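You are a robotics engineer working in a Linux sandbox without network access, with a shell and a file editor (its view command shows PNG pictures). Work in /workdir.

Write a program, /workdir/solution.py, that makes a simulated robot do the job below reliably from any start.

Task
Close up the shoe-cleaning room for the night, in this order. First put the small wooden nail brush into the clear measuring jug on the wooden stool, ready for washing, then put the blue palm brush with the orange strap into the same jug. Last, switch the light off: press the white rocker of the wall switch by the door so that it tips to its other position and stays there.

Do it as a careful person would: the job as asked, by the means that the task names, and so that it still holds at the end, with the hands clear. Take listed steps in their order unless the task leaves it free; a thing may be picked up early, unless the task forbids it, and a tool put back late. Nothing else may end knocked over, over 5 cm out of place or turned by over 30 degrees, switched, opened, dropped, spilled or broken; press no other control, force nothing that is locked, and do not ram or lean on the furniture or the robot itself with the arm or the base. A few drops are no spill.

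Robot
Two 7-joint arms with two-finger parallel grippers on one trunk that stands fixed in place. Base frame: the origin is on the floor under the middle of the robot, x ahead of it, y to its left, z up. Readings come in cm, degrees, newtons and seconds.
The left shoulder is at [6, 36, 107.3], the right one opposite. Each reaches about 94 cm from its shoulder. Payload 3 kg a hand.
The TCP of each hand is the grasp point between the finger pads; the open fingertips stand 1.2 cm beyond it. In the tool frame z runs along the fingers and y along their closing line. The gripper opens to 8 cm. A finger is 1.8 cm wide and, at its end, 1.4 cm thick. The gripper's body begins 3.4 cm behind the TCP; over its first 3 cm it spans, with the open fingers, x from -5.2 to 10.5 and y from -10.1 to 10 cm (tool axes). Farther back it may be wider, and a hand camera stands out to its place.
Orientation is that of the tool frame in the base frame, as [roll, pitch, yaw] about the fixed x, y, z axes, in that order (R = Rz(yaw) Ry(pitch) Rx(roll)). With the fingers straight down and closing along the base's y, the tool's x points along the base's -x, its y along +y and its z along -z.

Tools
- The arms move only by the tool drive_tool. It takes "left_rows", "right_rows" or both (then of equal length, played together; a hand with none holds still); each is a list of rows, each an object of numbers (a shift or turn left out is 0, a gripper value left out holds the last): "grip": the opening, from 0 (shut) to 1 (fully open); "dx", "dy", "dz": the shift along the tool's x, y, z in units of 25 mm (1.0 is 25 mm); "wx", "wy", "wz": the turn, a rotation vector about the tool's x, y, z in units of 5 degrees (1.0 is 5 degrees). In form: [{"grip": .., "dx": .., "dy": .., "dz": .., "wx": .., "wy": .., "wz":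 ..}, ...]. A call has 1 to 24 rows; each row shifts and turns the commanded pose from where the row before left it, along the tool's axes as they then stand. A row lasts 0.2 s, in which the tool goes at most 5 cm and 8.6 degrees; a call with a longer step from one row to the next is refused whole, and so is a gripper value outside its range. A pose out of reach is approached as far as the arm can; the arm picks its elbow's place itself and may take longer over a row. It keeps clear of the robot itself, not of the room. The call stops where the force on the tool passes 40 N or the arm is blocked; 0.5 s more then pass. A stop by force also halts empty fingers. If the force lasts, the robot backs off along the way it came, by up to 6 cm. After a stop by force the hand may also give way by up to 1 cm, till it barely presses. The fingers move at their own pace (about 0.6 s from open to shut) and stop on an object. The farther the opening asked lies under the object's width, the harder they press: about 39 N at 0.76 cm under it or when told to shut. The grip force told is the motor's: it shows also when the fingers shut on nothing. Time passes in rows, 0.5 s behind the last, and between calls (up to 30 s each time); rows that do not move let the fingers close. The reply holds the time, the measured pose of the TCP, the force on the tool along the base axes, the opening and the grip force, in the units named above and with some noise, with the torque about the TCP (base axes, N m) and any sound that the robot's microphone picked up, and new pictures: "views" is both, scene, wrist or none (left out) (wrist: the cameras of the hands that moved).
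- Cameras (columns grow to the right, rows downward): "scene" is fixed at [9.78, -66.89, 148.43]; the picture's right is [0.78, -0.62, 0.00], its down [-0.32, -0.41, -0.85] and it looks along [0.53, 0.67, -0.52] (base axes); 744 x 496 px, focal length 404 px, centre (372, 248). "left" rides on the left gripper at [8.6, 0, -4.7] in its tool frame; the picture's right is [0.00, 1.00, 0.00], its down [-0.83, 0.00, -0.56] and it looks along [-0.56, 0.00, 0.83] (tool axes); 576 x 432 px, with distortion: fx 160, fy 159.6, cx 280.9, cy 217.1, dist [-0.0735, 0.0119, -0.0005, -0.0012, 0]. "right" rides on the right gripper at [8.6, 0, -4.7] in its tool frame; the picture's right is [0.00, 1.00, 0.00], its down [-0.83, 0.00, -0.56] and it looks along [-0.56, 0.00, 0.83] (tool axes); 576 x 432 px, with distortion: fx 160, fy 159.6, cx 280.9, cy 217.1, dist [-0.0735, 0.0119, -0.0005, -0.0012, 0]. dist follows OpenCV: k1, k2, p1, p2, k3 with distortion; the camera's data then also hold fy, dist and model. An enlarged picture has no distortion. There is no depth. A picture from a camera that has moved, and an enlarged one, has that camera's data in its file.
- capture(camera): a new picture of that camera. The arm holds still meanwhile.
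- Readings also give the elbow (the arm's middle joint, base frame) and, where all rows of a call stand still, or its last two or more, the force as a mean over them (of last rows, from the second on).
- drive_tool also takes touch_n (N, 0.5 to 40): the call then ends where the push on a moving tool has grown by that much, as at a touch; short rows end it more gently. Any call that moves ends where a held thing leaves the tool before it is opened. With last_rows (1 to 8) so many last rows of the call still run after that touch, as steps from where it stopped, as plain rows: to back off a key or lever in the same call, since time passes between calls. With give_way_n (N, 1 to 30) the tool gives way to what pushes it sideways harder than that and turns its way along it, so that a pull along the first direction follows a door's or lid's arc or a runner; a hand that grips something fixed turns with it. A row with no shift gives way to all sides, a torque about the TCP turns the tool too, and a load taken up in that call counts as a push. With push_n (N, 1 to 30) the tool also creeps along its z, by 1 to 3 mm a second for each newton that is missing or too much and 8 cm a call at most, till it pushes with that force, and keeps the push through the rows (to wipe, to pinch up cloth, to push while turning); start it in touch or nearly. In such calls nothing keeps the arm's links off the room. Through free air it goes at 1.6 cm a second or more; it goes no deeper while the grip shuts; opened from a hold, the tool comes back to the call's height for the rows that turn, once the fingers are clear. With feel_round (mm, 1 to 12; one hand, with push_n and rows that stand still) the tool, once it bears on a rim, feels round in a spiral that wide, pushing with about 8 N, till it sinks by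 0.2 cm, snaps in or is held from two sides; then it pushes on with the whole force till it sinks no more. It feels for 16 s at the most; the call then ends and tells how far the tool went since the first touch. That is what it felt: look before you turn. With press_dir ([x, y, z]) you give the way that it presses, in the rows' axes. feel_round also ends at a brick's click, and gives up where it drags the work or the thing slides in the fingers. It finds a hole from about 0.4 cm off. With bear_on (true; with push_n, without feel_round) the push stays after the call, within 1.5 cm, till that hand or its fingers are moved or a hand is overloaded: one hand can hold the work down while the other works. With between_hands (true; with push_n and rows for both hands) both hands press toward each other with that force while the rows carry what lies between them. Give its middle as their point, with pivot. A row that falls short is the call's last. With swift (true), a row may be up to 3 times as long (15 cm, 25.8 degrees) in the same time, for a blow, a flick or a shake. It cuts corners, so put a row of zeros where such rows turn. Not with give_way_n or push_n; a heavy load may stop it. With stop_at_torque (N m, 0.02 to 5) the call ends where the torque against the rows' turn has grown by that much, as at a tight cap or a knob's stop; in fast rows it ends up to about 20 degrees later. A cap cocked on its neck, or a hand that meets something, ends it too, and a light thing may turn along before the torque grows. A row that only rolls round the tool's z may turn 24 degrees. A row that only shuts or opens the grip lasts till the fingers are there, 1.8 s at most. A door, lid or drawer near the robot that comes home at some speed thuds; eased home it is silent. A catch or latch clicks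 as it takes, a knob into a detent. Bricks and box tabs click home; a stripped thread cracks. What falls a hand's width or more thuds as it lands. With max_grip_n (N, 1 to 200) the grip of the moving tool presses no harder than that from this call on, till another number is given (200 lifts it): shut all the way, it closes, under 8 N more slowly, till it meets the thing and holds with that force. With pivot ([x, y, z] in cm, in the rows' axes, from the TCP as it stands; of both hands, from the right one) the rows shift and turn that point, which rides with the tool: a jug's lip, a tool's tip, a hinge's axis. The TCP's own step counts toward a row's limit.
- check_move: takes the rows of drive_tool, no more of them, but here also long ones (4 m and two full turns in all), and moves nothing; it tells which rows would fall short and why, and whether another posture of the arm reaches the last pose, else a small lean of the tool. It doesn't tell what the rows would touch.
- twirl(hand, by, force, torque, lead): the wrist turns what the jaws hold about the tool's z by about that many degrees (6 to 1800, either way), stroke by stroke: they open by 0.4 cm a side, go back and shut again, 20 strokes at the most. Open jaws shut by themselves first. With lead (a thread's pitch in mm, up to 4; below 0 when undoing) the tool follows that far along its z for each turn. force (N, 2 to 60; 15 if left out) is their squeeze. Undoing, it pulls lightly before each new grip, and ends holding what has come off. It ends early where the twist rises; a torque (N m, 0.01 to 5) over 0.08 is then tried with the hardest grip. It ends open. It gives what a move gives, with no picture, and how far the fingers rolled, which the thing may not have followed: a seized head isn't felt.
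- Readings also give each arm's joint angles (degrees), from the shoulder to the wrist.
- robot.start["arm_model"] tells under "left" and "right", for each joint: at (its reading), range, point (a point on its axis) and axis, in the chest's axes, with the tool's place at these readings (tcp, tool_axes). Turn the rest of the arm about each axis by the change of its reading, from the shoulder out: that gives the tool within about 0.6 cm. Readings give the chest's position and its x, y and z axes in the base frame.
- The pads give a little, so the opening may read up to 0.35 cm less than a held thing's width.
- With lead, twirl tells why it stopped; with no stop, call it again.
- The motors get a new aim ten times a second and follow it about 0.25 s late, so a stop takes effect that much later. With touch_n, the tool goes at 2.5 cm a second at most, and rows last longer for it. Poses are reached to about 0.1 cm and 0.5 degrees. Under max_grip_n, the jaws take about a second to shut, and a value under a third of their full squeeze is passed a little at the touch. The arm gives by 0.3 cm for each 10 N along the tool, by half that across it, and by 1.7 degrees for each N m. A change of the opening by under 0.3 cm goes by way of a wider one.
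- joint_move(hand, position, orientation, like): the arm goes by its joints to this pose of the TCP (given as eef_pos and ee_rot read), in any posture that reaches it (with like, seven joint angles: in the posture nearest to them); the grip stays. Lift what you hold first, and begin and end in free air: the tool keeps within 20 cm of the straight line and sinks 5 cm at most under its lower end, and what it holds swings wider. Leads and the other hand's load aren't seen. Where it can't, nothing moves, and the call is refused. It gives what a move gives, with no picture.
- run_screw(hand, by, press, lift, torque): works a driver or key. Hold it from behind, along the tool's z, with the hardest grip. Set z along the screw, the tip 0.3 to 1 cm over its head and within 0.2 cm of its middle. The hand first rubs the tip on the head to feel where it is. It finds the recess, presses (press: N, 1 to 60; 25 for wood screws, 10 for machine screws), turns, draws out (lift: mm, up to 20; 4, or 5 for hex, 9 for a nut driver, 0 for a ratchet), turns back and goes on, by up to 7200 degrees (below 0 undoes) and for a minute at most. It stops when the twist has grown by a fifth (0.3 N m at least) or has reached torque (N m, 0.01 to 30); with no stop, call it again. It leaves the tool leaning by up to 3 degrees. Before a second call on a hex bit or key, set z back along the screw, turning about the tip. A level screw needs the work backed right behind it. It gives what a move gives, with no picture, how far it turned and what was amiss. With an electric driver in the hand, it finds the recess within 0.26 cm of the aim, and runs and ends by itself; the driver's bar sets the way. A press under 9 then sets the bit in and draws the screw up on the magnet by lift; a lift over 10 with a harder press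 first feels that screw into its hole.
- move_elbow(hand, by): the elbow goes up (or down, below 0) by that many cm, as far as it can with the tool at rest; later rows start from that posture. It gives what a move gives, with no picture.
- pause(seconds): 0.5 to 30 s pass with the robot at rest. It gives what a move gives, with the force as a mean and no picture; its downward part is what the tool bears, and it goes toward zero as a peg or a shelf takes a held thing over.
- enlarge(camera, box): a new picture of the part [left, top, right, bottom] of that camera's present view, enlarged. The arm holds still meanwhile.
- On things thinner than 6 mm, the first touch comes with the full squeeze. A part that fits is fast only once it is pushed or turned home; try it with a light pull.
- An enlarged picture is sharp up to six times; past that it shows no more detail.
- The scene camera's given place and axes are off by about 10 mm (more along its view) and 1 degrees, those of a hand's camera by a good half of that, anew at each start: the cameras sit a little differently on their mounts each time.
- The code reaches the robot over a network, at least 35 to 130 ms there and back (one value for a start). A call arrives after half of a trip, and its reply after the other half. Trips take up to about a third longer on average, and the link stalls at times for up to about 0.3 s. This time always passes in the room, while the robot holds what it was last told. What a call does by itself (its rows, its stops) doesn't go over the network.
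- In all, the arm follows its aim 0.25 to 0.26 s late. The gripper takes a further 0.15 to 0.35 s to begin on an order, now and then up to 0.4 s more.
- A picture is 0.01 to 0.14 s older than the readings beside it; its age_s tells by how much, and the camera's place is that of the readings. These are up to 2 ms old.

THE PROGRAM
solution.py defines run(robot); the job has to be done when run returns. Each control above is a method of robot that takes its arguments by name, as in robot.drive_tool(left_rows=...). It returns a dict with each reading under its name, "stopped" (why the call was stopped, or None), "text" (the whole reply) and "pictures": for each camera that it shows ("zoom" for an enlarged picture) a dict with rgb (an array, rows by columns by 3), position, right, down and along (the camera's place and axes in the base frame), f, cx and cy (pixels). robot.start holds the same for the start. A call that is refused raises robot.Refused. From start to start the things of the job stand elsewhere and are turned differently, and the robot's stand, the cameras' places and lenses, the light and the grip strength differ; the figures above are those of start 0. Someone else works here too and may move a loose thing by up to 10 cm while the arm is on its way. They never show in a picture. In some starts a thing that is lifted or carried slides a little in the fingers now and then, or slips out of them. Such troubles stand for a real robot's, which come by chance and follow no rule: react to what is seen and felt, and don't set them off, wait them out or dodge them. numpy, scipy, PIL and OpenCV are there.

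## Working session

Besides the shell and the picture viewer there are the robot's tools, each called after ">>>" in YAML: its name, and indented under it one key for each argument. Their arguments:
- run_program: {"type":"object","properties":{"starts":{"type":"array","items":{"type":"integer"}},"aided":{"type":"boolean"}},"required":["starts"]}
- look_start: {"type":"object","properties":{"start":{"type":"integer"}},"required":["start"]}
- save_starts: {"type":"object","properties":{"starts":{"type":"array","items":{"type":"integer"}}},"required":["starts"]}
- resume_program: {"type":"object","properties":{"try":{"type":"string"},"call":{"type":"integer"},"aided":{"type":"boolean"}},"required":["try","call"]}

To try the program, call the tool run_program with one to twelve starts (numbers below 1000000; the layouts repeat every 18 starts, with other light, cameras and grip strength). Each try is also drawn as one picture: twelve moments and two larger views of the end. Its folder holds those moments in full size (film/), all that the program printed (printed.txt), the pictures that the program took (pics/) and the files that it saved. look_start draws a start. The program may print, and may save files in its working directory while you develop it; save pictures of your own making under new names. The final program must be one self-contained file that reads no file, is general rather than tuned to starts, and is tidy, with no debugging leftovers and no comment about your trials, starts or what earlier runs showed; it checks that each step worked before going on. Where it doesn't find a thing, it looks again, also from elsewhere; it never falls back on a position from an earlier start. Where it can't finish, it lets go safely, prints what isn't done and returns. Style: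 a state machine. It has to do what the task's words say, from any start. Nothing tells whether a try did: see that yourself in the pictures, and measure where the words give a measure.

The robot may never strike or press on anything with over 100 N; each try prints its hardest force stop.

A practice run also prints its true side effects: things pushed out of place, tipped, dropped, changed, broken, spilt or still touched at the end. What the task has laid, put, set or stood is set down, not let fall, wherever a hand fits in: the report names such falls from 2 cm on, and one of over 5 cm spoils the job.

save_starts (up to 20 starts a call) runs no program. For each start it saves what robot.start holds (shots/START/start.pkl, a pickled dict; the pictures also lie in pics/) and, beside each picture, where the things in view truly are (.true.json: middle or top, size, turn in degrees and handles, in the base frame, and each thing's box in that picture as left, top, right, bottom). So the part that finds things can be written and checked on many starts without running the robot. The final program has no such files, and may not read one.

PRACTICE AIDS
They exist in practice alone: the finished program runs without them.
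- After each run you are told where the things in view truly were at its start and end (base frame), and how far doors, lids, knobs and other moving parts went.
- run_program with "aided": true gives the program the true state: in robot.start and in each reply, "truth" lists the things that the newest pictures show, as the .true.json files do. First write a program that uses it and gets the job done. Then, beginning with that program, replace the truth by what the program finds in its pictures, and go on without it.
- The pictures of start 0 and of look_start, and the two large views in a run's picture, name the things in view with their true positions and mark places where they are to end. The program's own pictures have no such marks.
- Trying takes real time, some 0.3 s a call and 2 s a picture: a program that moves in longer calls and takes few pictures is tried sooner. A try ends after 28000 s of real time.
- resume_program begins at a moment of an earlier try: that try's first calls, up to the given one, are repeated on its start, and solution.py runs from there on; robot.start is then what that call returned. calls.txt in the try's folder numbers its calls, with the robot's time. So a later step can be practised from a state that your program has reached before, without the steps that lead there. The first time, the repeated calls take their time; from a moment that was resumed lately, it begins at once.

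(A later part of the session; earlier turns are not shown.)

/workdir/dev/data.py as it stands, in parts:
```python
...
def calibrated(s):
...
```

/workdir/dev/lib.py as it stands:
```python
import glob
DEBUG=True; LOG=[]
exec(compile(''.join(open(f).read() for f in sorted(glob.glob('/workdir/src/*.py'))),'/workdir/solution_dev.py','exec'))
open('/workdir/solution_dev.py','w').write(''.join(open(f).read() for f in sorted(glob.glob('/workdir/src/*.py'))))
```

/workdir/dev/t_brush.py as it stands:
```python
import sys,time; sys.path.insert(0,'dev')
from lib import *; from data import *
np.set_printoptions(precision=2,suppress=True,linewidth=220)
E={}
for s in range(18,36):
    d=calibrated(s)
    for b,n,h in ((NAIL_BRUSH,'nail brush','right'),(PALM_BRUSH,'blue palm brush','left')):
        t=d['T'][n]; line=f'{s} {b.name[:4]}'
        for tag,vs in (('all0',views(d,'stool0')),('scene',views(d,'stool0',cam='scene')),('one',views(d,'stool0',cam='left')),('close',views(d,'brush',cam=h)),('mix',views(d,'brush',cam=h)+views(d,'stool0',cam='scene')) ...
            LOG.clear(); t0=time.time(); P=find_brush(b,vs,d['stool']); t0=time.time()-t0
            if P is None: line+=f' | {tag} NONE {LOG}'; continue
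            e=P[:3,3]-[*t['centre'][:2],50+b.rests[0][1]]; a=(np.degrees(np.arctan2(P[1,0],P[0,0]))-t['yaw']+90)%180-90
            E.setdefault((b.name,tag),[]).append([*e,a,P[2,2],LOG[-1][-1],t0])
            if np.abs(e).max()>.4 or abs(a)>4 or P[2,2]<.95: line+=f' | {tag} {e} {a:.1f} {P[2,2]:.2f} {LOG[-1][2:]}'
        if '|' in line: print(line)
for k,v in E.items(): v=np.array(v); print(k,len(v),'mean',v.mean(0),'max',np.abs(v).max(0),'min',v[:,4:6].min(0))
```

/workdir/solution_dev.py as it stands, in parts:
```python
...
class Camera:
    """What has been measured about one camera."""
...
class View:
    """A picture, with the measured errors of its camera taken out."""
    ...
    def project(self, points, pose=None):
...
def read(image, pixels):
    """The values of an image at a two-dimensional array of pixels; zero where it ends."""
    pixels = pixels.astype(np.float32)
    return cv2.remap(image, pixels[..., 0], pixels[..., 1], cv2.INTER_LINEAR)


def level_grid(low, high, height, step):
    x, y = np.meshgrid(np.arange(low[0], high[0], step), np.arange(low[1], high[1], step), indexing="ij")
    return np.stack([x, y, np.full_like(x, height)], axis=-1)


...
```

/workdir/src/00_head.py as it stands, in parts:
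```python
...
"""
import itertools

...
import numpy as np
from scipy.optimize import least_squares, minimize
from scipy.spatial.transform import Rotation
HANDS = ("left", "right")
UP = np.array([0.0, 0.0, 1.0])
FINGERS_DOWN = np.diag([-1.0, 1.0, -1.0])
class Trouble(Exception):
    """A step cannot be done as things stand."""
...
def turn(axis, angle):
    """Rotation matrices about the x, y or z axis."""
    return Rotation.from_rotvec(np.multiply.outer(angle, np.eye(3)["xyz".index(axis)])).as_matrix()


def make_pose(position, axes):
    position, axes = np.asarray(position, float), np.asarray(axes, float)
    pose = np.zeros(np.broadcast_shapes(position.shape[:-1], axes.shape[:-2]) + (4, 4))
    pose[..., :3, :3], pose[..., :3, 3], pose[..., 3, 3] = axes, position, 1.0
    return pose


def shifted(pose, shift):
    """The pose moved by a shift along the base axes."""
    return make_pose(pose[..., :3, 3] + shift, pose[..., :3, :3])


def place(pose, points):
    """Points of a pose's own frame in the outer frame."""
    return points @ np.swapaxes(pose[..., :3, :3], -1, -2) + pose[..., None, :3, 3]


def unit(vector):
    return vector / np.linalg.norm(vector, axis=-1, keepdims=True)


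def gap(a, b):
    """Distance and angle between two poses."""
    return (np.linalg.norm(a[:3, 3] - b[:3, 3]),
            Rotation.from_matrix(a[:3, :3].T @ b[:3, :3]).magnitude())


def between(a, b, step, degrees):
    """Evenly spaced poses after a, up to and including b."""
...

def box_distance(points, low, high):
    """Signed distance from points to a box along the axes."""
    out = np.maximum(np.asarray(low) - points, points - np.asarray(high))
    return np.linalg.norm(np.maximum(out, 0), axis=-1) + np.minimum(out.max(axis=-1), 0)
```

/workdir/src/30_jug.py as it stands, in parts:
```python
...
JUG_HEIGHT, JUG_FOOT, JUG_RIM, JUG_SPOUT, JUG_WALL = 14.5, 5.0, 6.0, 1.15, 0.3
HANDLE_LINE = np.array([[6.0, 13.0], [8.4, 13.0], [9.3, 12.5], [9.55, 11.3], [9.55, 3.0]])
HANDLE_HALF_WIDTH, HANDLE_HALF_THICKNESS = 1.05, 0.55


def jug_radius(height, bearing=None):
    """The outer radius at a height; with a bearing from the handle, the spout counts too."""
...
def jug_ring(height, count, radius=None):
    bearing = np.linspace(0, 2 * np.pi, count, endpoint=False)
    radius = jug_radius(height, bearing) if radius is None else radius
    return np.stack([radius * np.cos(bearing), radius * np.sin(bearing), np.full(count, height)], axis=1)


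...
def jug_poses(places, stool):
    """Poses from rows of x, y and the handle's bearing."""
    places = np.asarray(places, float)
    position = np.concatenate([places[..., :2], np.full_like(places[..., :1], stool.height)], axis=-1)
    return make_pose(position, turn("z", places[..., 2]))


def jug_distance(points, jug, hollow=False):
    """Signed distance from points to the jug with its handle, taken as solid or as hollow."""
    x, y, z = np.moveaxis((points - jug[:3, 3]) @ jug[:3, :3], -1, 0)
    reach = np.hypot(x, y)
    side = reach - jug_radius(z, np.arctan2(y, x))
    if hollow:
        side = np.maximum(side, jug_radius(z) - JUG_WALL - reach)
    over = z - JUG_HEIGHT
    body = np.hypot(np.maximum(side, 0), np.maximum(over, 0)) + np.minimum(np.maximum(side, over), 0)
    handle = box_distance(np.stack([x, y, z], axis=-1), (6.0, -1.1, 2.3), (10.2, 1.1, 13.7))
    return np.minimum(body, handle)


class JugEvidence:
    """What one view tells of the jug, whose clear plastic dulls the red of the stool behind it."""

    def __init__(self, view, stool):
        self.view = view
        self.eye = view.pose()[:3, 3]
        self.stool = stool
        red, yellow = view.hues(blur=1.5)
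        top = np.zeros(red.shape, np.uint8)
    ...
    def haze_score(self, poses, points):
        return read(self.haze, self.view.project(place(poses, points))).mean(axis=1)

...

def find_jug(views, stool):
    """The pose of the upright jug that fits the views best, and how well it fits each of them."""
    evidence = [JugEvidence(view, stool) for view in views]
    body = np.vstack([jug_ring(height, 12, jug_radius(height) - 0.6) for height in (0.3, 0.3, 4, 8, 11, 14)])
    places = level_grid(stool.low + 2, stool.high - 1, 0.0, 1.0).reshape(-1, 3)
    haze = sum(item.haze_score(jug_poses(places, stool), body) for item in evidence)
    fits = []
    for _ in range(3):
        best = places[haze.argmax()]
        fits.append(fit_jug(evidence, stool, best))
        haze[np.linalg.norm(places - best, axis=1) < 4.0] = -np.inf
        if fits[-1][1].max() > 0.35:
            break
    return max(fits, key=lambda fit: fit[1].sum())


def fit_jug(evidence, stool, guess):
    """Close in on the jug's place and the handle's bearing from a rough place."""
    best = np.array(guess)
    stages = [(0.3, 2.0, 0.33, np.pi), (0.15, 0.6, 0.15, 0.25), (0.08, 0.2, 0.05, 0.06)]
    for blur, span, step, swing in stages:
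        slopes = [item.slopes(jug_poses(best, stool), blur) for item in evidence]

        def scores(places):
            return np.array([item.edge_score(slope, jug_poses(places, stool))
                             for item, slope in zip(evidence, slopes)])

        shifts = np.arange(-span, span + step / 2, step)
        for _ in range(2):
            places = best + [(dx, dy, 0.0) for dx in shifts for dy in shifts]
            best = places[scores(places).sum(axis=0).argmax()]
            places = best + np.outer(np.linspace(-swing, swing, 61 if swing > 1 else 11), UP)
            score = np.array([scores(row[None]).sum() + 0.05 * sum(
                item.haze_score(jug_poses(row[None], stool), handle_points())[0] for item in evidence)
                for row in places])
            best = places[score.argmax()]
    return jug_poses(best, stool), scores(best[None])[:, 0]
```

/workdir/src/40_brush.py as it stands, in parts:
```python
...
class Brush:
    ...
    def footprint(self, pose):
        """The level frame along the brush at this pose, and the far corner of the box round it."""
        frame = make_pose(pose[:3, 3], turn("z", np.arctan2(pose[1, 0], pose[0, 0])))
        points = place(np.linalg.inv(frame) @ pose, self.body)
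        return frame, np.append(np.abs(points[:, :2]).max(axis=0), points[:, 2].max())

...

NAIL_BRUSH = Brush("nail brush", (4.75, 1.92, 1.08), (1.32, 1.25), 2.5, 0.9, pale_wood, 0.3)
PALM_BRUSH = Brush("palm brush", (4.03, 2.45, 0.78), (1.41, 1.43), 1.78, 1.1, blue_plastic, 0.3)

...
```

```bash
cd /workdir && python - <<'EOF'
p='/workdir/src/40_brush.py'; s=open(p).read()
s=s.replace('(4.75, 1.92, 1.08), (1.32, 1.25), 2.5, 0.9, pale_wood, 0.3)','(4.77, 1.93, 1.15), (1.32, 1.28), 2.5, 0.9, pale_wood, 0.4)')
s=s.replace('(4.03, 2.45, 0.78), (1.41, 1.43), 1.78, 1.1, blue_plastic, 0.3)','(4.13, 2.53, 1.3), (1.42, 1.65), 1.76, 1.1, blue_plastic, 1.0)')
open(p,'w').write(s)
EOF
python dev/t_brush.py
```

```text
20 palm | scene [-0.08  0.5  -0.63] 0.1 -1.00 (np.float32(0.58), np.float64(1.0))
21 palm | scene [ 0.15  0.64 -0.57] 0.0 -1.00 (np.float32(0.61), np.float64(1.0))
23 palm | scene [-0.18  0.48 -0.6 ] -0.1 -1.00 (np.float32(0.6), np.float64(1.0))
26 nail | scene [ 0.3   1.   -1.62] 0.6 -1.00 (np.float32(0.76), np.float64(1.0))
27 nail | scene [-0.2   0.63 -1.45] -0.2 -1.00 (np.float32(0.73), np.float64(1.0))
31 palm | one [ 0.18  0.12 -0.74] -0.7 -1.00 (np.float32(0.5), np.float64(1.0))
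35 palm | scene [-0.26 -0.23  0.85] 11.8 0.00 (np.float32(0.53), np.float64(0.94))
('nail brush', 'all0') 18 mean [-0.01  0.01  0.06  0.19  1.    1.    0.09] max [0.14 0.11 0.21 1.06 1.   1.   0.1 ] min [1. 1.]
('nail brush', 'scene') 18 mean [-0.01  0.11 -0.16  0.11  0.78  1.    0.06] max [0.3  1.   1.62 1.42 1.   1.   0.07] min [-1.  1.]
('nail brush', 'one') 18 mean [-0.02 -0.02  0.03  0.15  1.    1.    0.06] max [0.15 0.12 0.17 1.24 1.   1.   0.07] min [1. 1.]
('nail brush', 'close') 18 mean [-0.03  0.01  0.05  0.06  1.    1.    0.07] max [0.12 0.08 0.2  0.71 1.   1.   0.08] min [1. 1.]
('nail brush', 'mix') 18 mean [-0.03  0.01  0.05  0.05  1.    1.    0.08] max [0.12 0.07 0.19 0.7  1.   1.   0.1 ] min [1. 1.]
('palm brush', 'all0') 18 mean [-0.02  0.01  0.04  0.05  1.    1.    0.07] max [0.11 0.12 0.18 0.95 1.   1.   0.08] min [1. 1.]
('palm brush', 'scene') 18 mean [-0.03  0.09 -0.05  0.64  0.61  1.    0.05] max [ 0.26  0.64  0.85 11.81  1.    1.    0.07] min [-1.    0.94]
('palm brush', 'one') 18 mean [-0.   -0.01 -0.01  0.14  0.89  1.    0.05] max [0.18 0.12 0.74 1.43 1.   1.   0.06] min [-1.  1.]
('palm brush', 'close') 18 mean [-0.03  0.02  0.02  0.01  1.    1.    0.06] max [0.12 0.16 0.19 0.46 1.   1.   0.07] min [1. 1.]
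('palm brush', 'mix') 18 mean [-0.03  0.02  0.03  0.01  1.    1.    0.07] max [0.12 0.15 0.18 0.54 1.   1.   0.08] min [1. 1.]
```

```bash
cd /workdir && python - <<'EOF'
p='/workdir/src/30_jug.py'; s=open(p).read()
a=s.index('def jug_distance'); b=s.index('class JugEvidence')
s=s[:a]+'''def jug_distance(points, jug):
    """Signed distance from points to the jug with its handle and all under them."""
    local = (points - jug[:3, 3]) @ jug[:3, :3]
    x, y, z = np.moveaxis(local, -1, 0)
    body = corner_distance(np.hypot(x, y) - jug_radius(JUG_HEIGHT, np.arctan2(y, x)), z - JUG_HEIGHT)
    return np.minimum(body, box_distance(local, *HANDLE_BOX))


def mouth_distance(points):
    """Signed distance to the jug's wall from points of its own frame that lie in it or over it."""
    x, y, z = np.moveaxis(points, -1, 0)
    return corner_distance(jug_radius(z) - JUG_WALL - np.hypot(x, y), z - JUG_HEIGHT)


'''+s[b:]
s=s.replace("HANDLE_HALF_WIDTH, HANDLE_HALF_THICKNESS = 1.05, 0.55\n","HANDLE_HALF_WIDTH, HANDLE_HALF_THICKNESS = 1.05, 0.55\nHANDLE_BOX = ((6.0, -1.1, -100.0), (10.2, 1.1, 13.7))\n")
a=s.index('def find_jug')
s=s[:a]+'''def find_jug(views, stool, last=None):
    """The pose of the upright jug, or None. It is sought at its last pose first."""
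    evidence = [JugEvidence(view, stool) for view in views]
    fits = [] if last is None else [fit_jug(evidence, stool, (*last[:2, 3], heading(last)), JUG_STAGES[1:])]
    body = np.vstack([jug_ring(height, 12, jug_radius(height) - 0.6) for height in (0.3, 0.3, 4, 8, 11, 14)])
    places = level_grid(stool.low + 2, stool.high - 1, 0.0, 1.0).reshape(-1, 3)
    haze = sum(item.haze_score(jug_poses(places, stool), body) for item in evidence)
    for _ in range(3):
        best = places[haze.argmax()]
        fits.append(fit_jug(evidence, stool, best, JUG_STAGES))
        haze[np.linalg.norm(places - best, axis=1) < 4.0] = -np.inf
        if max(scores.max() for _, scores in fits) > 0.35:
            break
    top = max(scores.sum() for _, scores in fits)
    pose, scores = next(fit for fit in fits if fit[1].sum() > top - 0.04)
    if DEBUG: LOG.append(('jug', [f[1].round(2).tolist() for f in fits]))
    return pose if scores.max() > 0.25 else None


def fit_jug(evidence, stool, guess, stages):
    """Close in on the jug's place and the handle's bearing; gives its pose and each view's score."""
    best = np.array(guess)
'''+s[s.index('    for blur, span, step, swing in stages'):]
s=s.replace("HANDLE_BOX = ((6.0, -1.1, -100.0), (10.2, 1.1, 13.7))\n","HANDLE_BOX = ((6.0, -1.1, -100.0), (10.2, 1.1, 13.7))\nJUG_STAGES = ((0.3, 2.0, 0.33, np.pi), (0.15, 0.6, 0.15, 0.25), (0.08, 0.2, 0.05, 0.06))  # blur, span, step, swing\n")
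open(p,'w').write(s)
p='/workdir/src/00_head.py'; s=open(p).read()
s=s.replace("from scipy.optimize import least_squares, minimize","from scipy.optimize import least_squares")
s=s.replace('''def gap(a, b):''','''def heading(pose):
    """The bearing of a pose's x axis."""
    return np.arctan2(pose[1, 0], pose[0, 0])


def excess(value, limit, scale):
    """The cost of a value that lies over its limit."""
    return (np.maximum(value - limit, 0) / scale) ** 2


def gap(a, b):''')
s=s.replace('''def box_distance(''','''def corner_distance(aside, over):
    """Signed distance to a square corner, from the signed distances to its two faces."""
    return np.hypot(np.maximum(aside, 0), np.maximum(over, 0)) + np.minimum(np.maximum(aside, over), 0)


def box_distance(''')
open(p,'w').write(s)
p='/workdir/src/40_brush.py'; s=open(p).read()
s=s.replace("np.arctan2(pose[1, 0], pose[0, 0])","heading(pose)")
open(p,'w').write(s)
EOF
cat > src/60_arm.py <<'EOF'
# ---------------------------------------------------------------- the robot

FULL_OPENING = 8.0
WRIST_BACK, WRIST_ASIDE, WRIST_RADIUS = 20.7, 8.8, 6.5
UPPER_ARM, FOREARM = 32.7, 39.3


class Arm:
    """One arm with its gripper."""

    def __init__(self, robot, name):
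        self.robot, self.name = robot, name
        self.readings = robot.start
        self.shoulder = np.add(robot.start["chest position"], robot.start["arm_model"][name]["point"][0])
        self.side = np.sign(self.shoulder[1])
        self.aim = self.pose()

    def reading(self, name):
        return self.readings[f"{self.name}_{name}"]

    def pose(self):
        return make_pose(self.reading("eef_pos"),
                         Rotation.from_euler("xyz", self.reading("ee_rot"), degrees=True).as_matrix())

    def holding(self):
        return 1.5 < self.reading("width") < FULL_OPENING - 1.0 and self.reading("grip_force") > 5.0

    def easy_yaw(self, positions):
        """The yaw of the hand at which its last joint stands in the middle of its range."""
        x, y, _ = np.moveaxis(positions - self.shoulder, -1, 0)
        return np.arctan2(y, x) - self.side * np.pi / 4

    def twist(self, poses):
        """How far the hand is turned from its easy yaw."""
        spin = poses[..., :3, :3] @ FINGERS_DOWN
        yaw = np.arctan2(spin[..., 1, 0] - spin[..., 0, 1], spin[..., 0, 0] + spin[..., 1, 1])
        return (yaw - self.easy_yaw(poses[..., :3, 3]) + np.pi) % (2 * np.pi) - np.pi

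    def strain(self, poses):
        """A cost that grows as the arm nears the ends of its joints; zero where it is at ease."""
        fingers = poses[..., :3, 2]
        flange = poses[..., :3, 3] - WRIST_BACK * fingers - self.shoulder
        lean = np.arctan2(np.sum(fingers[..., :2] * unit(flange[..., :2]), axis=-1), -fingers[..., 2])
        out = np.linalg.norm(flange[..., :2], axis=-1) - WRIST_ASIDE * np.cos(lean)
        up = flange[..., 2] - WRIST_ASIDE * np.sin(lean)
        span = np.hypot(out, up)
        bend = np.arccos(np.minimum((span ** 2 + FOREARM ** 2 - UPPER_ARM ** 2) / (2 * span * FOREARM), 1.0))
        backward = np.degrees(bend + lean - np.arctan2(up, out))
        return excess(span, 66, 3) + excess(backward, 93, 15) + excess(np.degrees(np.abs(self.twist(poses))), 110, 25)

    def rows(self, path):
        rows = []
        for start, end in zip([self.aim, *path], path):
            step = np.linalg.inv(start) @ end
            values = np.append(step[:3, 3] / 2.5, Rotation.from_matrix(step[:3, :3]).as_rotvec(degrees=True) / 5)
            rows.append(dict(zip(("dx", "dy", "dz", "wx", "wy", "wz"), values.tolist())))
        return rows

    def can_follow(self, waypoints):
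        reply = self.robot.check_move(**{f"{self.name}_rows": self.rows(waypoints)})
        if DEBUG: LOG.append(('check', self.name, reply["text"][:250]))
        return "fall short" not in reply["text"]

    def drive(self, rows, **options):
        self.readings = self.robot.drive_tool(**{f"{self.name}_rows": rows}, **options)

    def try_move(self, waypoints, step=4.0, **options):
        """Go through the waypoints in straight lines; tells whether the hand got there unhindered."""
        path = [pose for start, end in zip([self.aim, *waypoints], waypoints) if max(gap(start, end)) > 1e-3
                for pose in between(start, end, step, 7.0)]
        for first in range(0, len(path), 24):
            part = path[first:first + 24]
            self.drive(self.rows(part), **options)
            distance, angle = gap(self.pose(), part[-1])
            if self.readings["stopped"] or distance > 1.0 or angle > np.radians(4):
                self.aim = self.pose()
                return False
            self.aim = part[-1]
        return True

    def move(self, waypoints, step=4.0, **options):
        if not self.try_move(waypoints, step, **options):
            raise Trouble(f"the {self.name} hand did not get there: {self.readings['stopped'] or 'out of reach'}")

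    def set_opening(self, opening):
        self.drive([{"grip": min(opening / FULL_OPENING, 1.0)}])


class Eyes:
    """The scene camera and the cameras on the hands."""

    def __init__(self, robot, arms):
        self.robot = robot
        self.arms = {arm.name: arm for arm in arms}
        self.wide = {name: View(Camera(), robot.start["pictures"][name]) for name in ("scene", *self.arms)}
        self.mounts = {arm.name: np.linalg.inv(arm.pose()) @ self.wide[arm.name].told for arm in arms}

    def look(self, points, names=None):
        """Enlarged pictures round these points, from those of the cameras that face them."""
        views = []
        for name in names or self.wide:
            wide = self.wide[name]
            if name in self.arms:
                wide.told = self.arms[name].pose() @ self.mounts[name]
            pixels = np.clip(wide.project(points), 0, wide.size)
            low, high = pixels.min(axis=0), pixels.max(axis=0)
            if np.all(high - low > 4):
                half = wide.size / 2 * max(1 / 6, *((high - low) / wide.size))
                middle = np.clip((low + high) / 2, half, wide.size - half)
                reply = self.robot.enlarge(camera=name, box=[int(edge) for edge in (*middle - half, *middle + half)])
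                views.append(View(wide.camera, reply["pictures"]["zoom"]))
        return views

    def light_level(self):
        return self.robot.capture(camera="scene")["pictures"]["scene"]["rgb"].mean()


EOF
cat > src/70_plan.py <<'EOF'
# ---------------------------------------------------------------- room for the hand

PLATFORM = ((-60.0, -70.0, 0.0), (18.0, 70.0, 74.0))  # the robot's own table, with all under it
WALL_BEHIND_ROCKER, DOOR_FRAME_DEPTH, DOOR_FRAME_ASIDE = 1.3, 2.5, 8.0
RELEASE_OPENING = 0.7


def surface(low, high):
    """Points about a centimetre apart on the faces of a box."""
    points = np.array(list(itertools.product(
        *(np.linspace(a, b, int(np.ceil((b - a) / 1.2)) + 1) for a, b in zip(low, high)))))
    return points[box_distance(points, low, high) > -1e-6]


HAND_BODY = np.vstack([surface(*box) for box in (
    ((-1.9, -10.15, -4.5), (1.9, 10.15, -3.4)),  # front of the gripper
    ((-2.8, -10.3, -11.0), (2.8, 10.3, -5.5)),  # its back
    ((-5.25, -1.6, -8.2), (-3.0, 1.6, -4.5)),  # box on its side
    ((7.5, -1.3, -8.4), (11.0, 1.3, -4.8)),  # camera
    ((3.0, -0.8, -10.0), (7.5, 0.8, -6.5)),  # camera's stalk
    ((-4.4, -9.0, -15.2), (4.4, 9.0, -11.2)),  # flange
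)])
WRIST_RING = np.array([(WRIST_ASIDE * np.cos(a), WRIST_ASIDE * np.sin(a), -WRIST_BACK)
                       for a in np.radians(range(0, 360, 30))])


def hand_points(opening):
    fingers = [(x, side * (opening / 2 + outer * np.interp(z, (-2.3, 1.2), (2.6, 1.45))), z)
               for x in (-1.0, 1.0) for side in (-1, 1) for outer in (0, 1) for z in np.linspace(-3.4, 1.2, 10)]
    return np.vstack([fingers, HAND_BODY])


class Room:
    """Where things were last seen."""

    def __init__(self):
        self.stool = self.switch = self.proud_half = self.jug = None
        self.lying = {}

    def fixed_clearance(self, poses, points):
        """How far these points of the tool, and the wrist, stay from the wall and the robot's table."""
        def wall_distance(spots):
            frame = DOOR_FRAME_DEPTH * (spots[..., 1] < self.switch[1] - DOOR_FRAME_ASIDE)
            return self.switch[0] + WALL_BEHIND_ROCKER - frame - spots[..., 0]

        spots = place(poses, points)
        wrist = wall_distance(poses[..., :3, 3] - WRIST_BACK * poses[..., :3, 2]) - WRIST_RADIUS
        return np.minimum(np.minimum(wall_distance(spots), box_distance(spots, *PLATFORM)).min(axis=-1), wrist)

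    def crowding(self, poses, points, brush):
        """A cost for the hand coming straight down to these poses close to anything but this brush."""
        spots = place(poses, points)
        clearances = [self.fixed_clearance(poses, points), jug_distance(spots, self.jug).min(axis=-1),
                      jug_distance(place(poses, WRIST_RING), self.jug).min(axis=-1) - WRIST_RADIUS]
        clearances += [other.distance(spots, pose).min(axis=-1) + 1.0
                       for other, pose in self.lying.items() if other is not brush]
        return sum(excess(-room, -3.0, 1.0) + excess(-room, -1.0, 0.2) for room in clearances)

    def raised(self, pose, points):
        """The pose, lifted where need be till these points of the tool pass over the jug."""
        lowest = place(pose, points)[:, 2].min()
        return shifted(pose, max(self.stool.height + JUG_HEIGHT + 3.0 - lowest, 0.0) * UP)

    def route(self, arm, start, goal, points):
        """Waypoints over the jug to the goal, or to over it. The hand turns upright and away from the wall."""
        start, goal = self.raised(start, points), self.raised(goal, points)
        distance, angle = gap(start, goal)
        if distance < 5.0 and angle < np.radians(12):
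            return [start, goal]
        ends = []
        for pose in (start, goal):
            spot = pose[:3, 3].copy()
            spot[0] = np.clip(spot[0], PLATFORM[1][0] + 14.0, self.switch[0] - 14.0)
            out = spot[:2] - arm.shoulder[:2]
            spot[:2] = arm.shoulder[:2] + unit(out) * np.clip(np.linalg.norm(out), 30.0, 68.0)
            ends.append(np.append(spot, arm.easy_yaw(pose[:3, 3]) + arm.twist(pose)))
        upright = [self.raised(make_pose(spot, turn("z", yaw) @ FINGERS_DOWN), points)
                   for *spot, yaw in np.linspace(*ends, 3)]
        return [start, make_pose(upright[0][:3, 3], start[:3, :3]), *upright,
                make_pose(upright[-1][:3, 3], goal[:3, :3]), goal]


class Plan(NamedTuple):
    """A pose of one hand, with its opening and the pose that the brush has in it."""
    cost: float
    arm: Arm
    pose: np.ndarray
    opening: float
    held: np.ndarray


def plan_grasps(room, arms, brush):
    """Ways to take a lying brush across its back, the best first.

    Where the jug or the wall is in the way, the hand leans along the brush, takes it toward one
    end, and comes a little askew.
    """
    pose = room.lying[brush]
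    frame, corner = brush.footprint(pose)
    opening = min(2 * corner[1] + 2.8, FULL_OPENING)
    points = hand_points(opening)
    flip, pitch, end, skew, roll = np.transpose(list(itertools.product(
        (0, 1), np.linspace(-2 / 3, 1, 6), np.linspace(-1, 1, 5), np.linspace(-1, 1, 5), (-1, 0, 1))))
    level = frame[:3, :3] @ turn("z", np.pi * flip) @ FINGERS_DOWN
    square = level @ turn("y", np.radians(45) * pitch)
    axes = turn("z", np.radians(20) * skew) @ level @ turn("x", np.radians(8) * roll) @ turn("y", np.radians(45) * pitch)
    spots = pose[:3, 3] + (corner[0] - 2.0) * end[:, None] * level[:, :, 0]
    spots[:, 2] = np.maximum(spots[:, 2] - 0.1, room.stool.height + 0.5 - (axes[:, 2] @ points.T).min(axis=1))
    poses = make_pose(spots, axes)
    held = np.linalg.inv(make_pose(spots, square)) @ pose
    cost = (1.5 * pitch ** 2 + 1.5 * end ** 2 + 2.5 * skew ** 2 + 1.5 * roll ** 2
            + excess(spots[:, 2] - pose[2, 3], 0.4, 0.3) + room.crowding(poses, points, brush)
            + excess(-brush.distance(place(poses, points), pose).min(axis=1), -0.6, 0.2))
    over_jug = room.jug[:3, 3] + JUG_HEIGHT * UP
    plans = []
    for arm in arms:
        release = make_pose(over_jug, turn("z", arm.easy_yaw(over_jug)) @ FINGERS_DOWN)
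        travel = np.linalg.norm(pose[:3, 3] - arm.shoulder) / 100 + np.abs(arm.twist(poses)) / 10
        total = cost + arm.strain(poses) + min(arm.strain(release), 8.0) / 2 + travel
        plans += [Plan(total[k], arm, poses[k], opening, held[k]) for k in np.flatnonzero(total < 30)]
    return sorted(plans, key=lambda plan: plan.cost)


def plan_releases(room, arm, brush, held, width, start):
    """Ways to hold the brush as deep in the jug as the fingers go, the best first."""
    load = place(held, brush.body)
    points = np.vstack([load, hand_points(width + RELEASE_OPENING)])
    near = points[points[:, 2] > -9.0]
    heights = JUG_HEIGHT + np.arange(-3.0, 4.0, 0.25)
    yaws = make_pose(room.jug[:3, 3], turn("z", arm.easy_yaw(room.jug[:3, 3]) + np.radians(range(-150, 151, 15))))
    plans = []
    for pitch, roll in itertools.product((-20, -10, 0, 10, 20), (-8, 0, 8)):
        axes = FINGERS_DOWN @ turn("x", np.radians(roll)) @ turn("y", np.radians(pitch))
        hanging = load @ axes.T
        middle = (hanging.min(axis=0) + hanging.max(axis=0)) / 2
        poses = make_pose([(*-share * middle[:2], height) for share in (1.0, 0.8, 0.6) for height in heights], axes)
        depth = JUG_HEIGHT - poses[:, 2, 3] - hanging[:, 2].min()
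        cost = (excess(-mouth_distance(place(poses, near)).min(axis=1), -0.75, 0.2) + excess(-depth, -2.0, 0.5)
                + excess(-mouth_distance(place(poses, load)).min(axis=1), -1.2, 0.4)
                - 0.5 * depth + (pitch / 15) ** 2 + (roll / 8) ** 2)
        poses = yaws @ poses[cost.argmin()]
        total = (cost.min() + arm.strain(poses) + excess(-room.fixed_clearance(poses, points), -3.0, 0.5)
                 + 0.5 * np.abs(arm.twist(poses) - arm.twist(start)))
        plans += [Plan(total[k], arm, poses[k], width + RELEASE_OPENING, held) for k in np.flatnonzero(total < 20)]
    return sorted(plans, key=lambda plan: plan.cost)


def first_feasible(plans, feasible, tries=40):
    """The first plan that passes the test; those much like one that failed are skipped."""
    failed = []
    for plan in plans:
        if len(failed) == tries:
            break
        if not any(plan.arm is other.arm and gap(plan.pose, other.pose)[1] < np.radians(9) for other in failed):
            if feasible(plan):
                return plan
            failed.append(plan)
    return None


def same_plan(plans, old):
    """The plan that stands where an earlier one did, and is not much worse, or None."""
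    close = [(gap(plan.pose, old.pose), plan) for plan in plans if plan.arm is old.arm and plan.cost < old.cost + 4.0]
    close = [(distance + 10 * angle, plan) for (distance, angle), plan in close
             if distance < 1.0 and angle < np.radians(6)]
    return min(close, key=lambda item: item[0])[1] if close else None


EOF
sed -i 's/^import itertools$/import itertools\nfrom typing import NamedTuple/' src/00_head.py
cat > dev/t_plan.py <<'EOF'
import sys,time; sys.path.insert(0,'dev')
from lib import *; from data import *
import pickle,glob,json
np.set_printoptions(precision=1,suppress=True,linewidth=220)
class R: pass
def setup(s):
    d=load(s); r=R(); r.start=d['start']; arms=[Arm(r,h) for h in HANDS]
    room=Room(); room.stool=calibrated(s)['stool']; room.stool.height=50.; T=d['T']
    room.switch=np.array(T['light switch rocker']['pivot'])
    j=T['measuring jug']; a=np.radians(j['yaw'])
    room.jug=jug_poses([j['centre'][0]-1.5*np.cos(a),j['centre'][1]-1.5*np.sin(a),a],room.stool)
    for b,n in ((NAIL_BRUSH,'nail brush'),(PALM_BRUSH,'blue palm brush')):
        room.lying[b]=make_pose([*T[n]['centre'][:2],50+b.rests[0][1]],turn('z',np.radians(T[n]['yaw'])))
    return room,arms
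def describe(room,p,b):
    pts=hand_points(p.opening); P=p.pose; fr,_=b.footprint(room.lying[b])
    loc=np.linalg.inv(fr)@P
    return f"{p.arm.name[0]} cost {p.cost:.1f} off {loc[:3,3]} tilt {np.degrees(np.arccos(-P[2,2])):.0f} skew {np.degrees(np.arcsin(loc[0,1])):.0f} roll {np.degrees(np.arcsin(loc[2,1])):.0f} twist {np.degrees(p.arm.twist(P)):.0f} strain {p.arm.strain(P):.1f} jug {jug_distance(place(P,pts),room.jug).min():.1f} wall {room.fixed_clearance(P,pts):.1f}"
if __name__=='__main__':
  for s in range(18,36):
    room,arms=setup(s)
    for b in (NAIL_BRUSH,PALM_BRUSH):
        t=time.time(); g=plan_grasps(room,arms,b); t=time.time()-t
        if not g: print(s-18,b.name,'NONE'); continue
        p=g[0]; t1=time.time(); r=plan_releases(room,p.arm,b,p.held,2*b.half[1]-.2,p.pose); t1=time.time()-t1
        q=r[0]; loc=np.linalg.inv(room.jug)@q.pose; load_=place(loc@p.held,b.body)
        print(s-18,b.name[:4],describe(room,p,b),f'| rel {q.cost:.1f} z {loc[2,3]:.1f} low {load_[:,2].min():.1f} tilt {np.degrees(np.arccos(-loc[2,2])):.0f} cl {mouth_distance(load_).min():.2f} {mouth_distance(place(loc,hand_points(q.opening))).min():.2f} st {p.arm.strain(q.pose):.1f} t {t:.1f} {t1:.1f}')
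        del room.lying[b]
EOF
python dev/t_plan.py
```

```text
0 nail r cost 3.9 off [ 2.8 -0.  -0.1] tilt 30 skew -0 roll 0 twist 39 strain 0.0 jug 2.0 wall 18.4 | rel -2.7 z 13.5 low 7.1 tilt 10 cl 0.92 0.74 st 0.0 t 0.6 0.1
0 palm l cost 4.9 off [-0.   0.   0.2] tilt 15 skew -0 roll 0 twist 40 strain 0.0 jug 22.9 wall 9.2 | rel 2.1 z 14.5 low 12.3 tilt 20 cl 1.48 0.75 st 1.4 t 0.4 0.1
1 nail r cost 0.9 off [-0.   0.  -0.1] tilt 0 skew -0 roll 0 twist 70 strain 0.0 jug 4.5 wall 21.1 | rel -1.1 z 12.0 low 9.6 tilt 0 cl 0.74 0.81 st 0.0 t 0.5 0.1
1 palm r cost 0.9 off [ 0.   0.  -0.1] tilt 0 skew -0 roll 0 twist 5 strain 0.0 jug 29.0 wall 9.7 | rel -1.0 z 13.8 low 12.0 tilt 0 cl 1.45 0.70 st 0.0 t 0.4 0.1
2 nail l cost 0.9 off [ 0.  -0.  -0.1] tilt 0 skew -0 roll 0 twist -81 strain 0.0 jug 11.1 wall 14.0 | rel -1.1 z 12.0 low 9.6 tilt nan cl 0.74 0.81 st 0.0 t 0.6 0.1
2 palm l cost 0.8 off [ 0.   0.  -0.1] tilt 0 skew 0 roll 0 twist 66 strain 0.0 jug 19.4 wall 9.1 | rel -1.1 z 13.8 low 12.0 tilt 0 cl 1.45 0.70 st 0.0 t 0.4 0.1
3 nail r cost 1.7 off [ 0.   0.  -0.1] tilt 0 skew -0 roll 0 twist 27 strain 0.0 jug 23.8 wall 18.0 | rel 0.5 z 12.8 low 9.6 tilt 10 cl 0.72 0.83 st 0.5 t 0.4 0.1
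3 palm r cost 1.9 off [0.  0.  0.2] tilt 15 skew -0 roll 0 twist 32 strain 0.0 jug 3.9 wall 21.8 | rel -0.6 z 14.2 low 10.9 tilt 10 cl 1.50 0.75 st 0.2 t 0.4 0.1
4 nail r cost 0.8 off [ 0.   0.  -0.1] tilt 0 skew -0 roll 0 twist -54 strain 0.0 jug 15.9 wall 18.6 | rel -1.1 z 12.0 low 9.6 tilt 0 cl 0.74 0.81 st 0.0 t 0.5 0.1
4 palm r cost 0.8 off [ 0.   0.  -0.1] tilt 0 skew -0 roll 0 twist 12 strain 0.0 jug 7.4 wall 4.1 | rel -1.1 z 13.8 low 12.0 tilt 0 cl 1.45 0.70 st 0.0 t 0.4 0.1
5 nail r cost 0.7 off [ 0.  -0.  -0.1] tilt 0 skew -0 roll 0 twist 4 strain 0.0 jug 20.8 wall 14.1 | rel -1.1 z 12.0 low 9.6 tilt 0 cl 0.74 0.81 st 0.0 t 0.5 0.1
5 palm l cost 0.8 off [ 0.   0.  -0.1] tilt 0 skew -0 roll 0 twist -67 strain 0.0 jug 11.3 wall 4.6 | rel -1.1 z 13.8 low 12.0 tilt 0 cl 1.45 0.70 st 0.0 t 0.4 0.1
6 nail r cost 0.9 off [ 0.   0.  -0.1] tilt 0 skew -0 roll 0 twist 75 strain 0.0 jug 8.1 wall 18.7 | rel -1.1 z 12.0 low 9.6 tilt 0 cl 0.74 0.81 st 0.0 t 0.5 0.1
6 palm l cost 0.9 off [ 0.  -0.  -0.1] tilt 0 skew -0 roll 0 twist -42 strain 0.0 jug 12.8 wall 8.4 | rel -1.1 z 13.8 low 12.0 tilt 0 cl 1.45 0.70 st 0.0 t 0.4 0.1
7 nail r cost 5.1 off [ 0.   0.  -0.1] tilt 15 skew -0 roll 0 twist -26 strain 0.0 jug 13.6 wall 3.3 | rel 4.0 z 14.5 low 11.7 tilt 20 cl 0.90 0.75 st 2.9 t 0.5 0.1
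7 palm l cost 11.1 off [2.1 0.  0.3] tilt 30 skew 20 roll 0 twist 1 strain 0.8 jug 7.6 wall 0.9 | rel -1.4 z 15.0 low 10.3 tilt 0 cl 1.26 0.71 st 0.2 t 0.4 0.1
8 nail r cost 0.9 off [ 0.   0.  -0.1] tilt 0 skew -0 roll 0 twist 71 strain 0.0 jug 9.9 wall 21.3 | rel -1.1 z 12.0 low 9.6 tilt nan cl 0.74 0.81 st 0.0 t 0.4 0.1
8 palm l cost 0.8 off [ 0.   0.  -0.1] tilt 0 skew -0 roll 0 twist -8 strain 0.0 jug 7.6 wall 12.3 | rel -1.1 z 13.8 low 12.0 tilt 0 cl 1.45 0.70 st 0.0 t 0.4 0.1
9 nail r cost 0.8 off [-0.   0.  -0.1] tilt 0 skew 0 roll 0 twist -79 strain 0.0 jug 31.2 wall 16.9 | rel -1.1 z 12.0 low 9.6 tilt 0 cl 0.74 0.81 st 0.0 t 0.4 0.1
9 palm r cost 1.4 off [1.1 0.  0.2] tilt 15 skew 0 roll 0 twist 22 strain 0.0 jug 2.9 wall 3.5 | rel -1.7 z 13.8 low 10.0 tilt 10 cl 1.20 0.69 st 0.0 t 0.4 0.1
10 nail r cost 0.9 off [ 0.   0.  -0.1] tilt 0 skew -0 roll 0 twist 18 strain 0.0 jug 20.5 wall 13.6 | rel -0.6 z 12.0 low 9.6 tilt nan cl 0.74 0.81 st 0.5 t 0.4 0.1
10 palm l cost 1.0 off [0.  0.  0.2] tilt 15 skew -0 roll 0 twist -72 strain 0.0 jug 3.6 wall 15.1 | rel -1.7 z 13.8 low 10.9 tilt nan cl 1.43 0.69 st 0.0 t 0.4 0.1
11 nail r cost 0.8 off [ 0.  -0.  -0.1] tilt 0 skew -0 roll 0 twist 51 strain 0.0 jug 7.5 wall 17.2 | rel -1.1 z 12.0 low 9.6 tilt 0 cl 0.74 0.81 st 0.0 t 0.4 0.1
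11 palm r cost 3.6 off [ 0.  -0.  -0.1] tilt 0 skew -10 roll 0 twist -54 strain 0.0 jug 2.3 wall 1.8 | rel -1.1 z 13.8 low 12.0 tilt 0 cl 1.45 0.70 st 0.0 t 0.3 0.1
12 nail l cost 8.8 off [0.  0.  0.2] tilt 31 skew -20 roll -8 twist 38 strain 0.0 jug 11.6 wall 1.2 | rel -2.5 z 12.8 low 7.9 tilt 10 cl 1.04 0.69 st 0.0 t 0.4 0.1
12 palm r cost 5.6 off [-0.   0.  -0.1] tilt 0 skew 20 roll 0 twist 45 strain 0.0 jug 2.7 wall 1.6 | rel -1.2 z 13.8 low 12.0 tilt 0 cl 1.45 0.70 st 0.0 t 0.3 0.1
13 nail r cost 0.9 off [-0.   0.  -0.1] tilt 15 skew -0 roll 0 twist -64 strain 0.0 jug 11.7 wall 10.8 | rel -1.4 z 12.8 low 8.7 tilt 10 cl 0.79 0.77 st 0.0 t 0.4 0.1
13 palm l cost 0.9 off [ 0.   0.  -0.1] tilt 0 skew 0 roll 0 twist 58 strain 0.0 jug 5.4 wall 6.6 | rel -1.2 z 13.8 low 12.0 tilt 0 cl 1.45 0.70 st 0.0 t 0.3 0.1
14 nail r cost 0.8 off [ 0.  -0.  -0.1] tilt 0 skew -0 roll 0 twist 29 strain 0.0 jug 18.3 wall 9.7 | rel -1.1 z 12.0 low 9.6 tilt 0 cl 0.74 0.81 st 0.0 t 0.5 0.1
14 palm l cost 7.3 off [2.1 0.  0.3] tilt 30 skew 20 roll 0 twist -41 strain 0.0 jug 1.7 wall 13.1 | rel -2.3 z 14.0 low 8.6 tilt 10 cl 1.11 0.69 st 0.0 t 0.4 0.1
15 nail r cost 0.8 off [-0.   0.  -0.1] tilt 0 skew -0 roll 0 twist 50 strain 0.0 jug 20.4 wall 18.9 | rel -1.0 z 12.0 low 9.6 tilt 0 cl 0.74 0.81 st 0.0 t 0.6 0.1
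15 palm r cost 1.1 off [ 0.   0.  -0.1] tilt 0 skew 0 roll 0 twist -38 strain 0.0 jug 4.1 wall 2.5 | rel -1.1 z 13.8 low 12.0 tilt 0 cl 1.45 0.70 st 0.0 t 0.4 0.1
16 nail l cost 2.0 off [-1.4  0.  -0.1] tilt 15 skew -0 roll 0 twist 4 strain 0.5 jug 6.8 wall 21.7 | rel -1.1 z 13.5 low 9.7 tilt 0 cl 0.75 0.79 st 0.0 t 0.5 0.1
16 palm l cost 0.8 off [ 0.   0.  -0.1] tilt 0 skew -0 roll 0 twist 29 strain 0.0 jug 12.4 wall 15.3 | rel -1.2 z 13.8 low 12.0 tilt 0 cl 1.45 0.70 st 0.0 t 0.4 0.1
17 nail r cost 0.8 off [ 0.  -0.  -0.1] tilt 0 skew 0 roll 0 twist 19 strain 0.1 jug 12.2 wall 10.9 | rel -1.1 z 12.0 low 9.6 tilt nan cl 0.74 0.81 st 0.0 t 0.5 0.1
17 palm r cost 1.8 off [0.  0.  0.3] tilt 30 skew -0 roll 0 twist 71 strain 0.0 jug 2.5 wall 13.1 | rel -2.0 z 14.0 low 10.3 tilt nan cl 1.50 0.74 st 0.0 t 0.4 0.1/workdir/dev/t_plan.py:27: RuntimeWarning: invalid value encountered in arccos
  print(s-18,b.name[:4],describe(room,p,b),f'| rel {q.cost:.1f} z {loc[2,3]:.1f} low {load_[:,2].min():.1f} tilt {np.degrees(np.arccos(-loc[2,2])):.0f} cl {mouth_distance(load_).min():.2f} {mouth_distance(place(loc,hand_points(q.opening))).min():.2f} st {p.arm.strain(q.pose):.1f} t {t:.1f} {t1:.1f}')
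```

```bash
cd /workdir && cat > dev/t_pl.py <<'EOF'
import sys,time; sys.path.insert(0,'dev')
from lib import *; from data import *
ims=[]
for s,cam in ((30,'scene'),(19,'scene'),(30,'left'),(30,'right')):
    d=calibrated(s); v=View(d['C'][cam],d['start']['pictures'][cam]); im=cv2.resize(np.clip(v.rgb*1.8,0,255).astype(np.uint8),None,fx=1.3,fy=1.3)
    for x,z,c in ((18,74,(255,0,0)),(20,74,(0,255,0)),(16,74,(0,200,255))):
        for u in v.project(np.array([[x,y,z] for y in np.arange(-60,61,2.)])): cv2.circle(im,tuple(((u+.5)*1.3).astype(int).tolist()),1,c,-1)
    ims.append(np.pad(im,((0,650-im.shape[0]),(0,970-im.shape[1]),(0,0))))
cv2.imwrite('pics/m.png',np.vstack([np.hstack(ims[:2]),np.hstack(ims[2:])])[...,::-1])
EOF
python dev/t_pl.py
```

```text
(no output)
```

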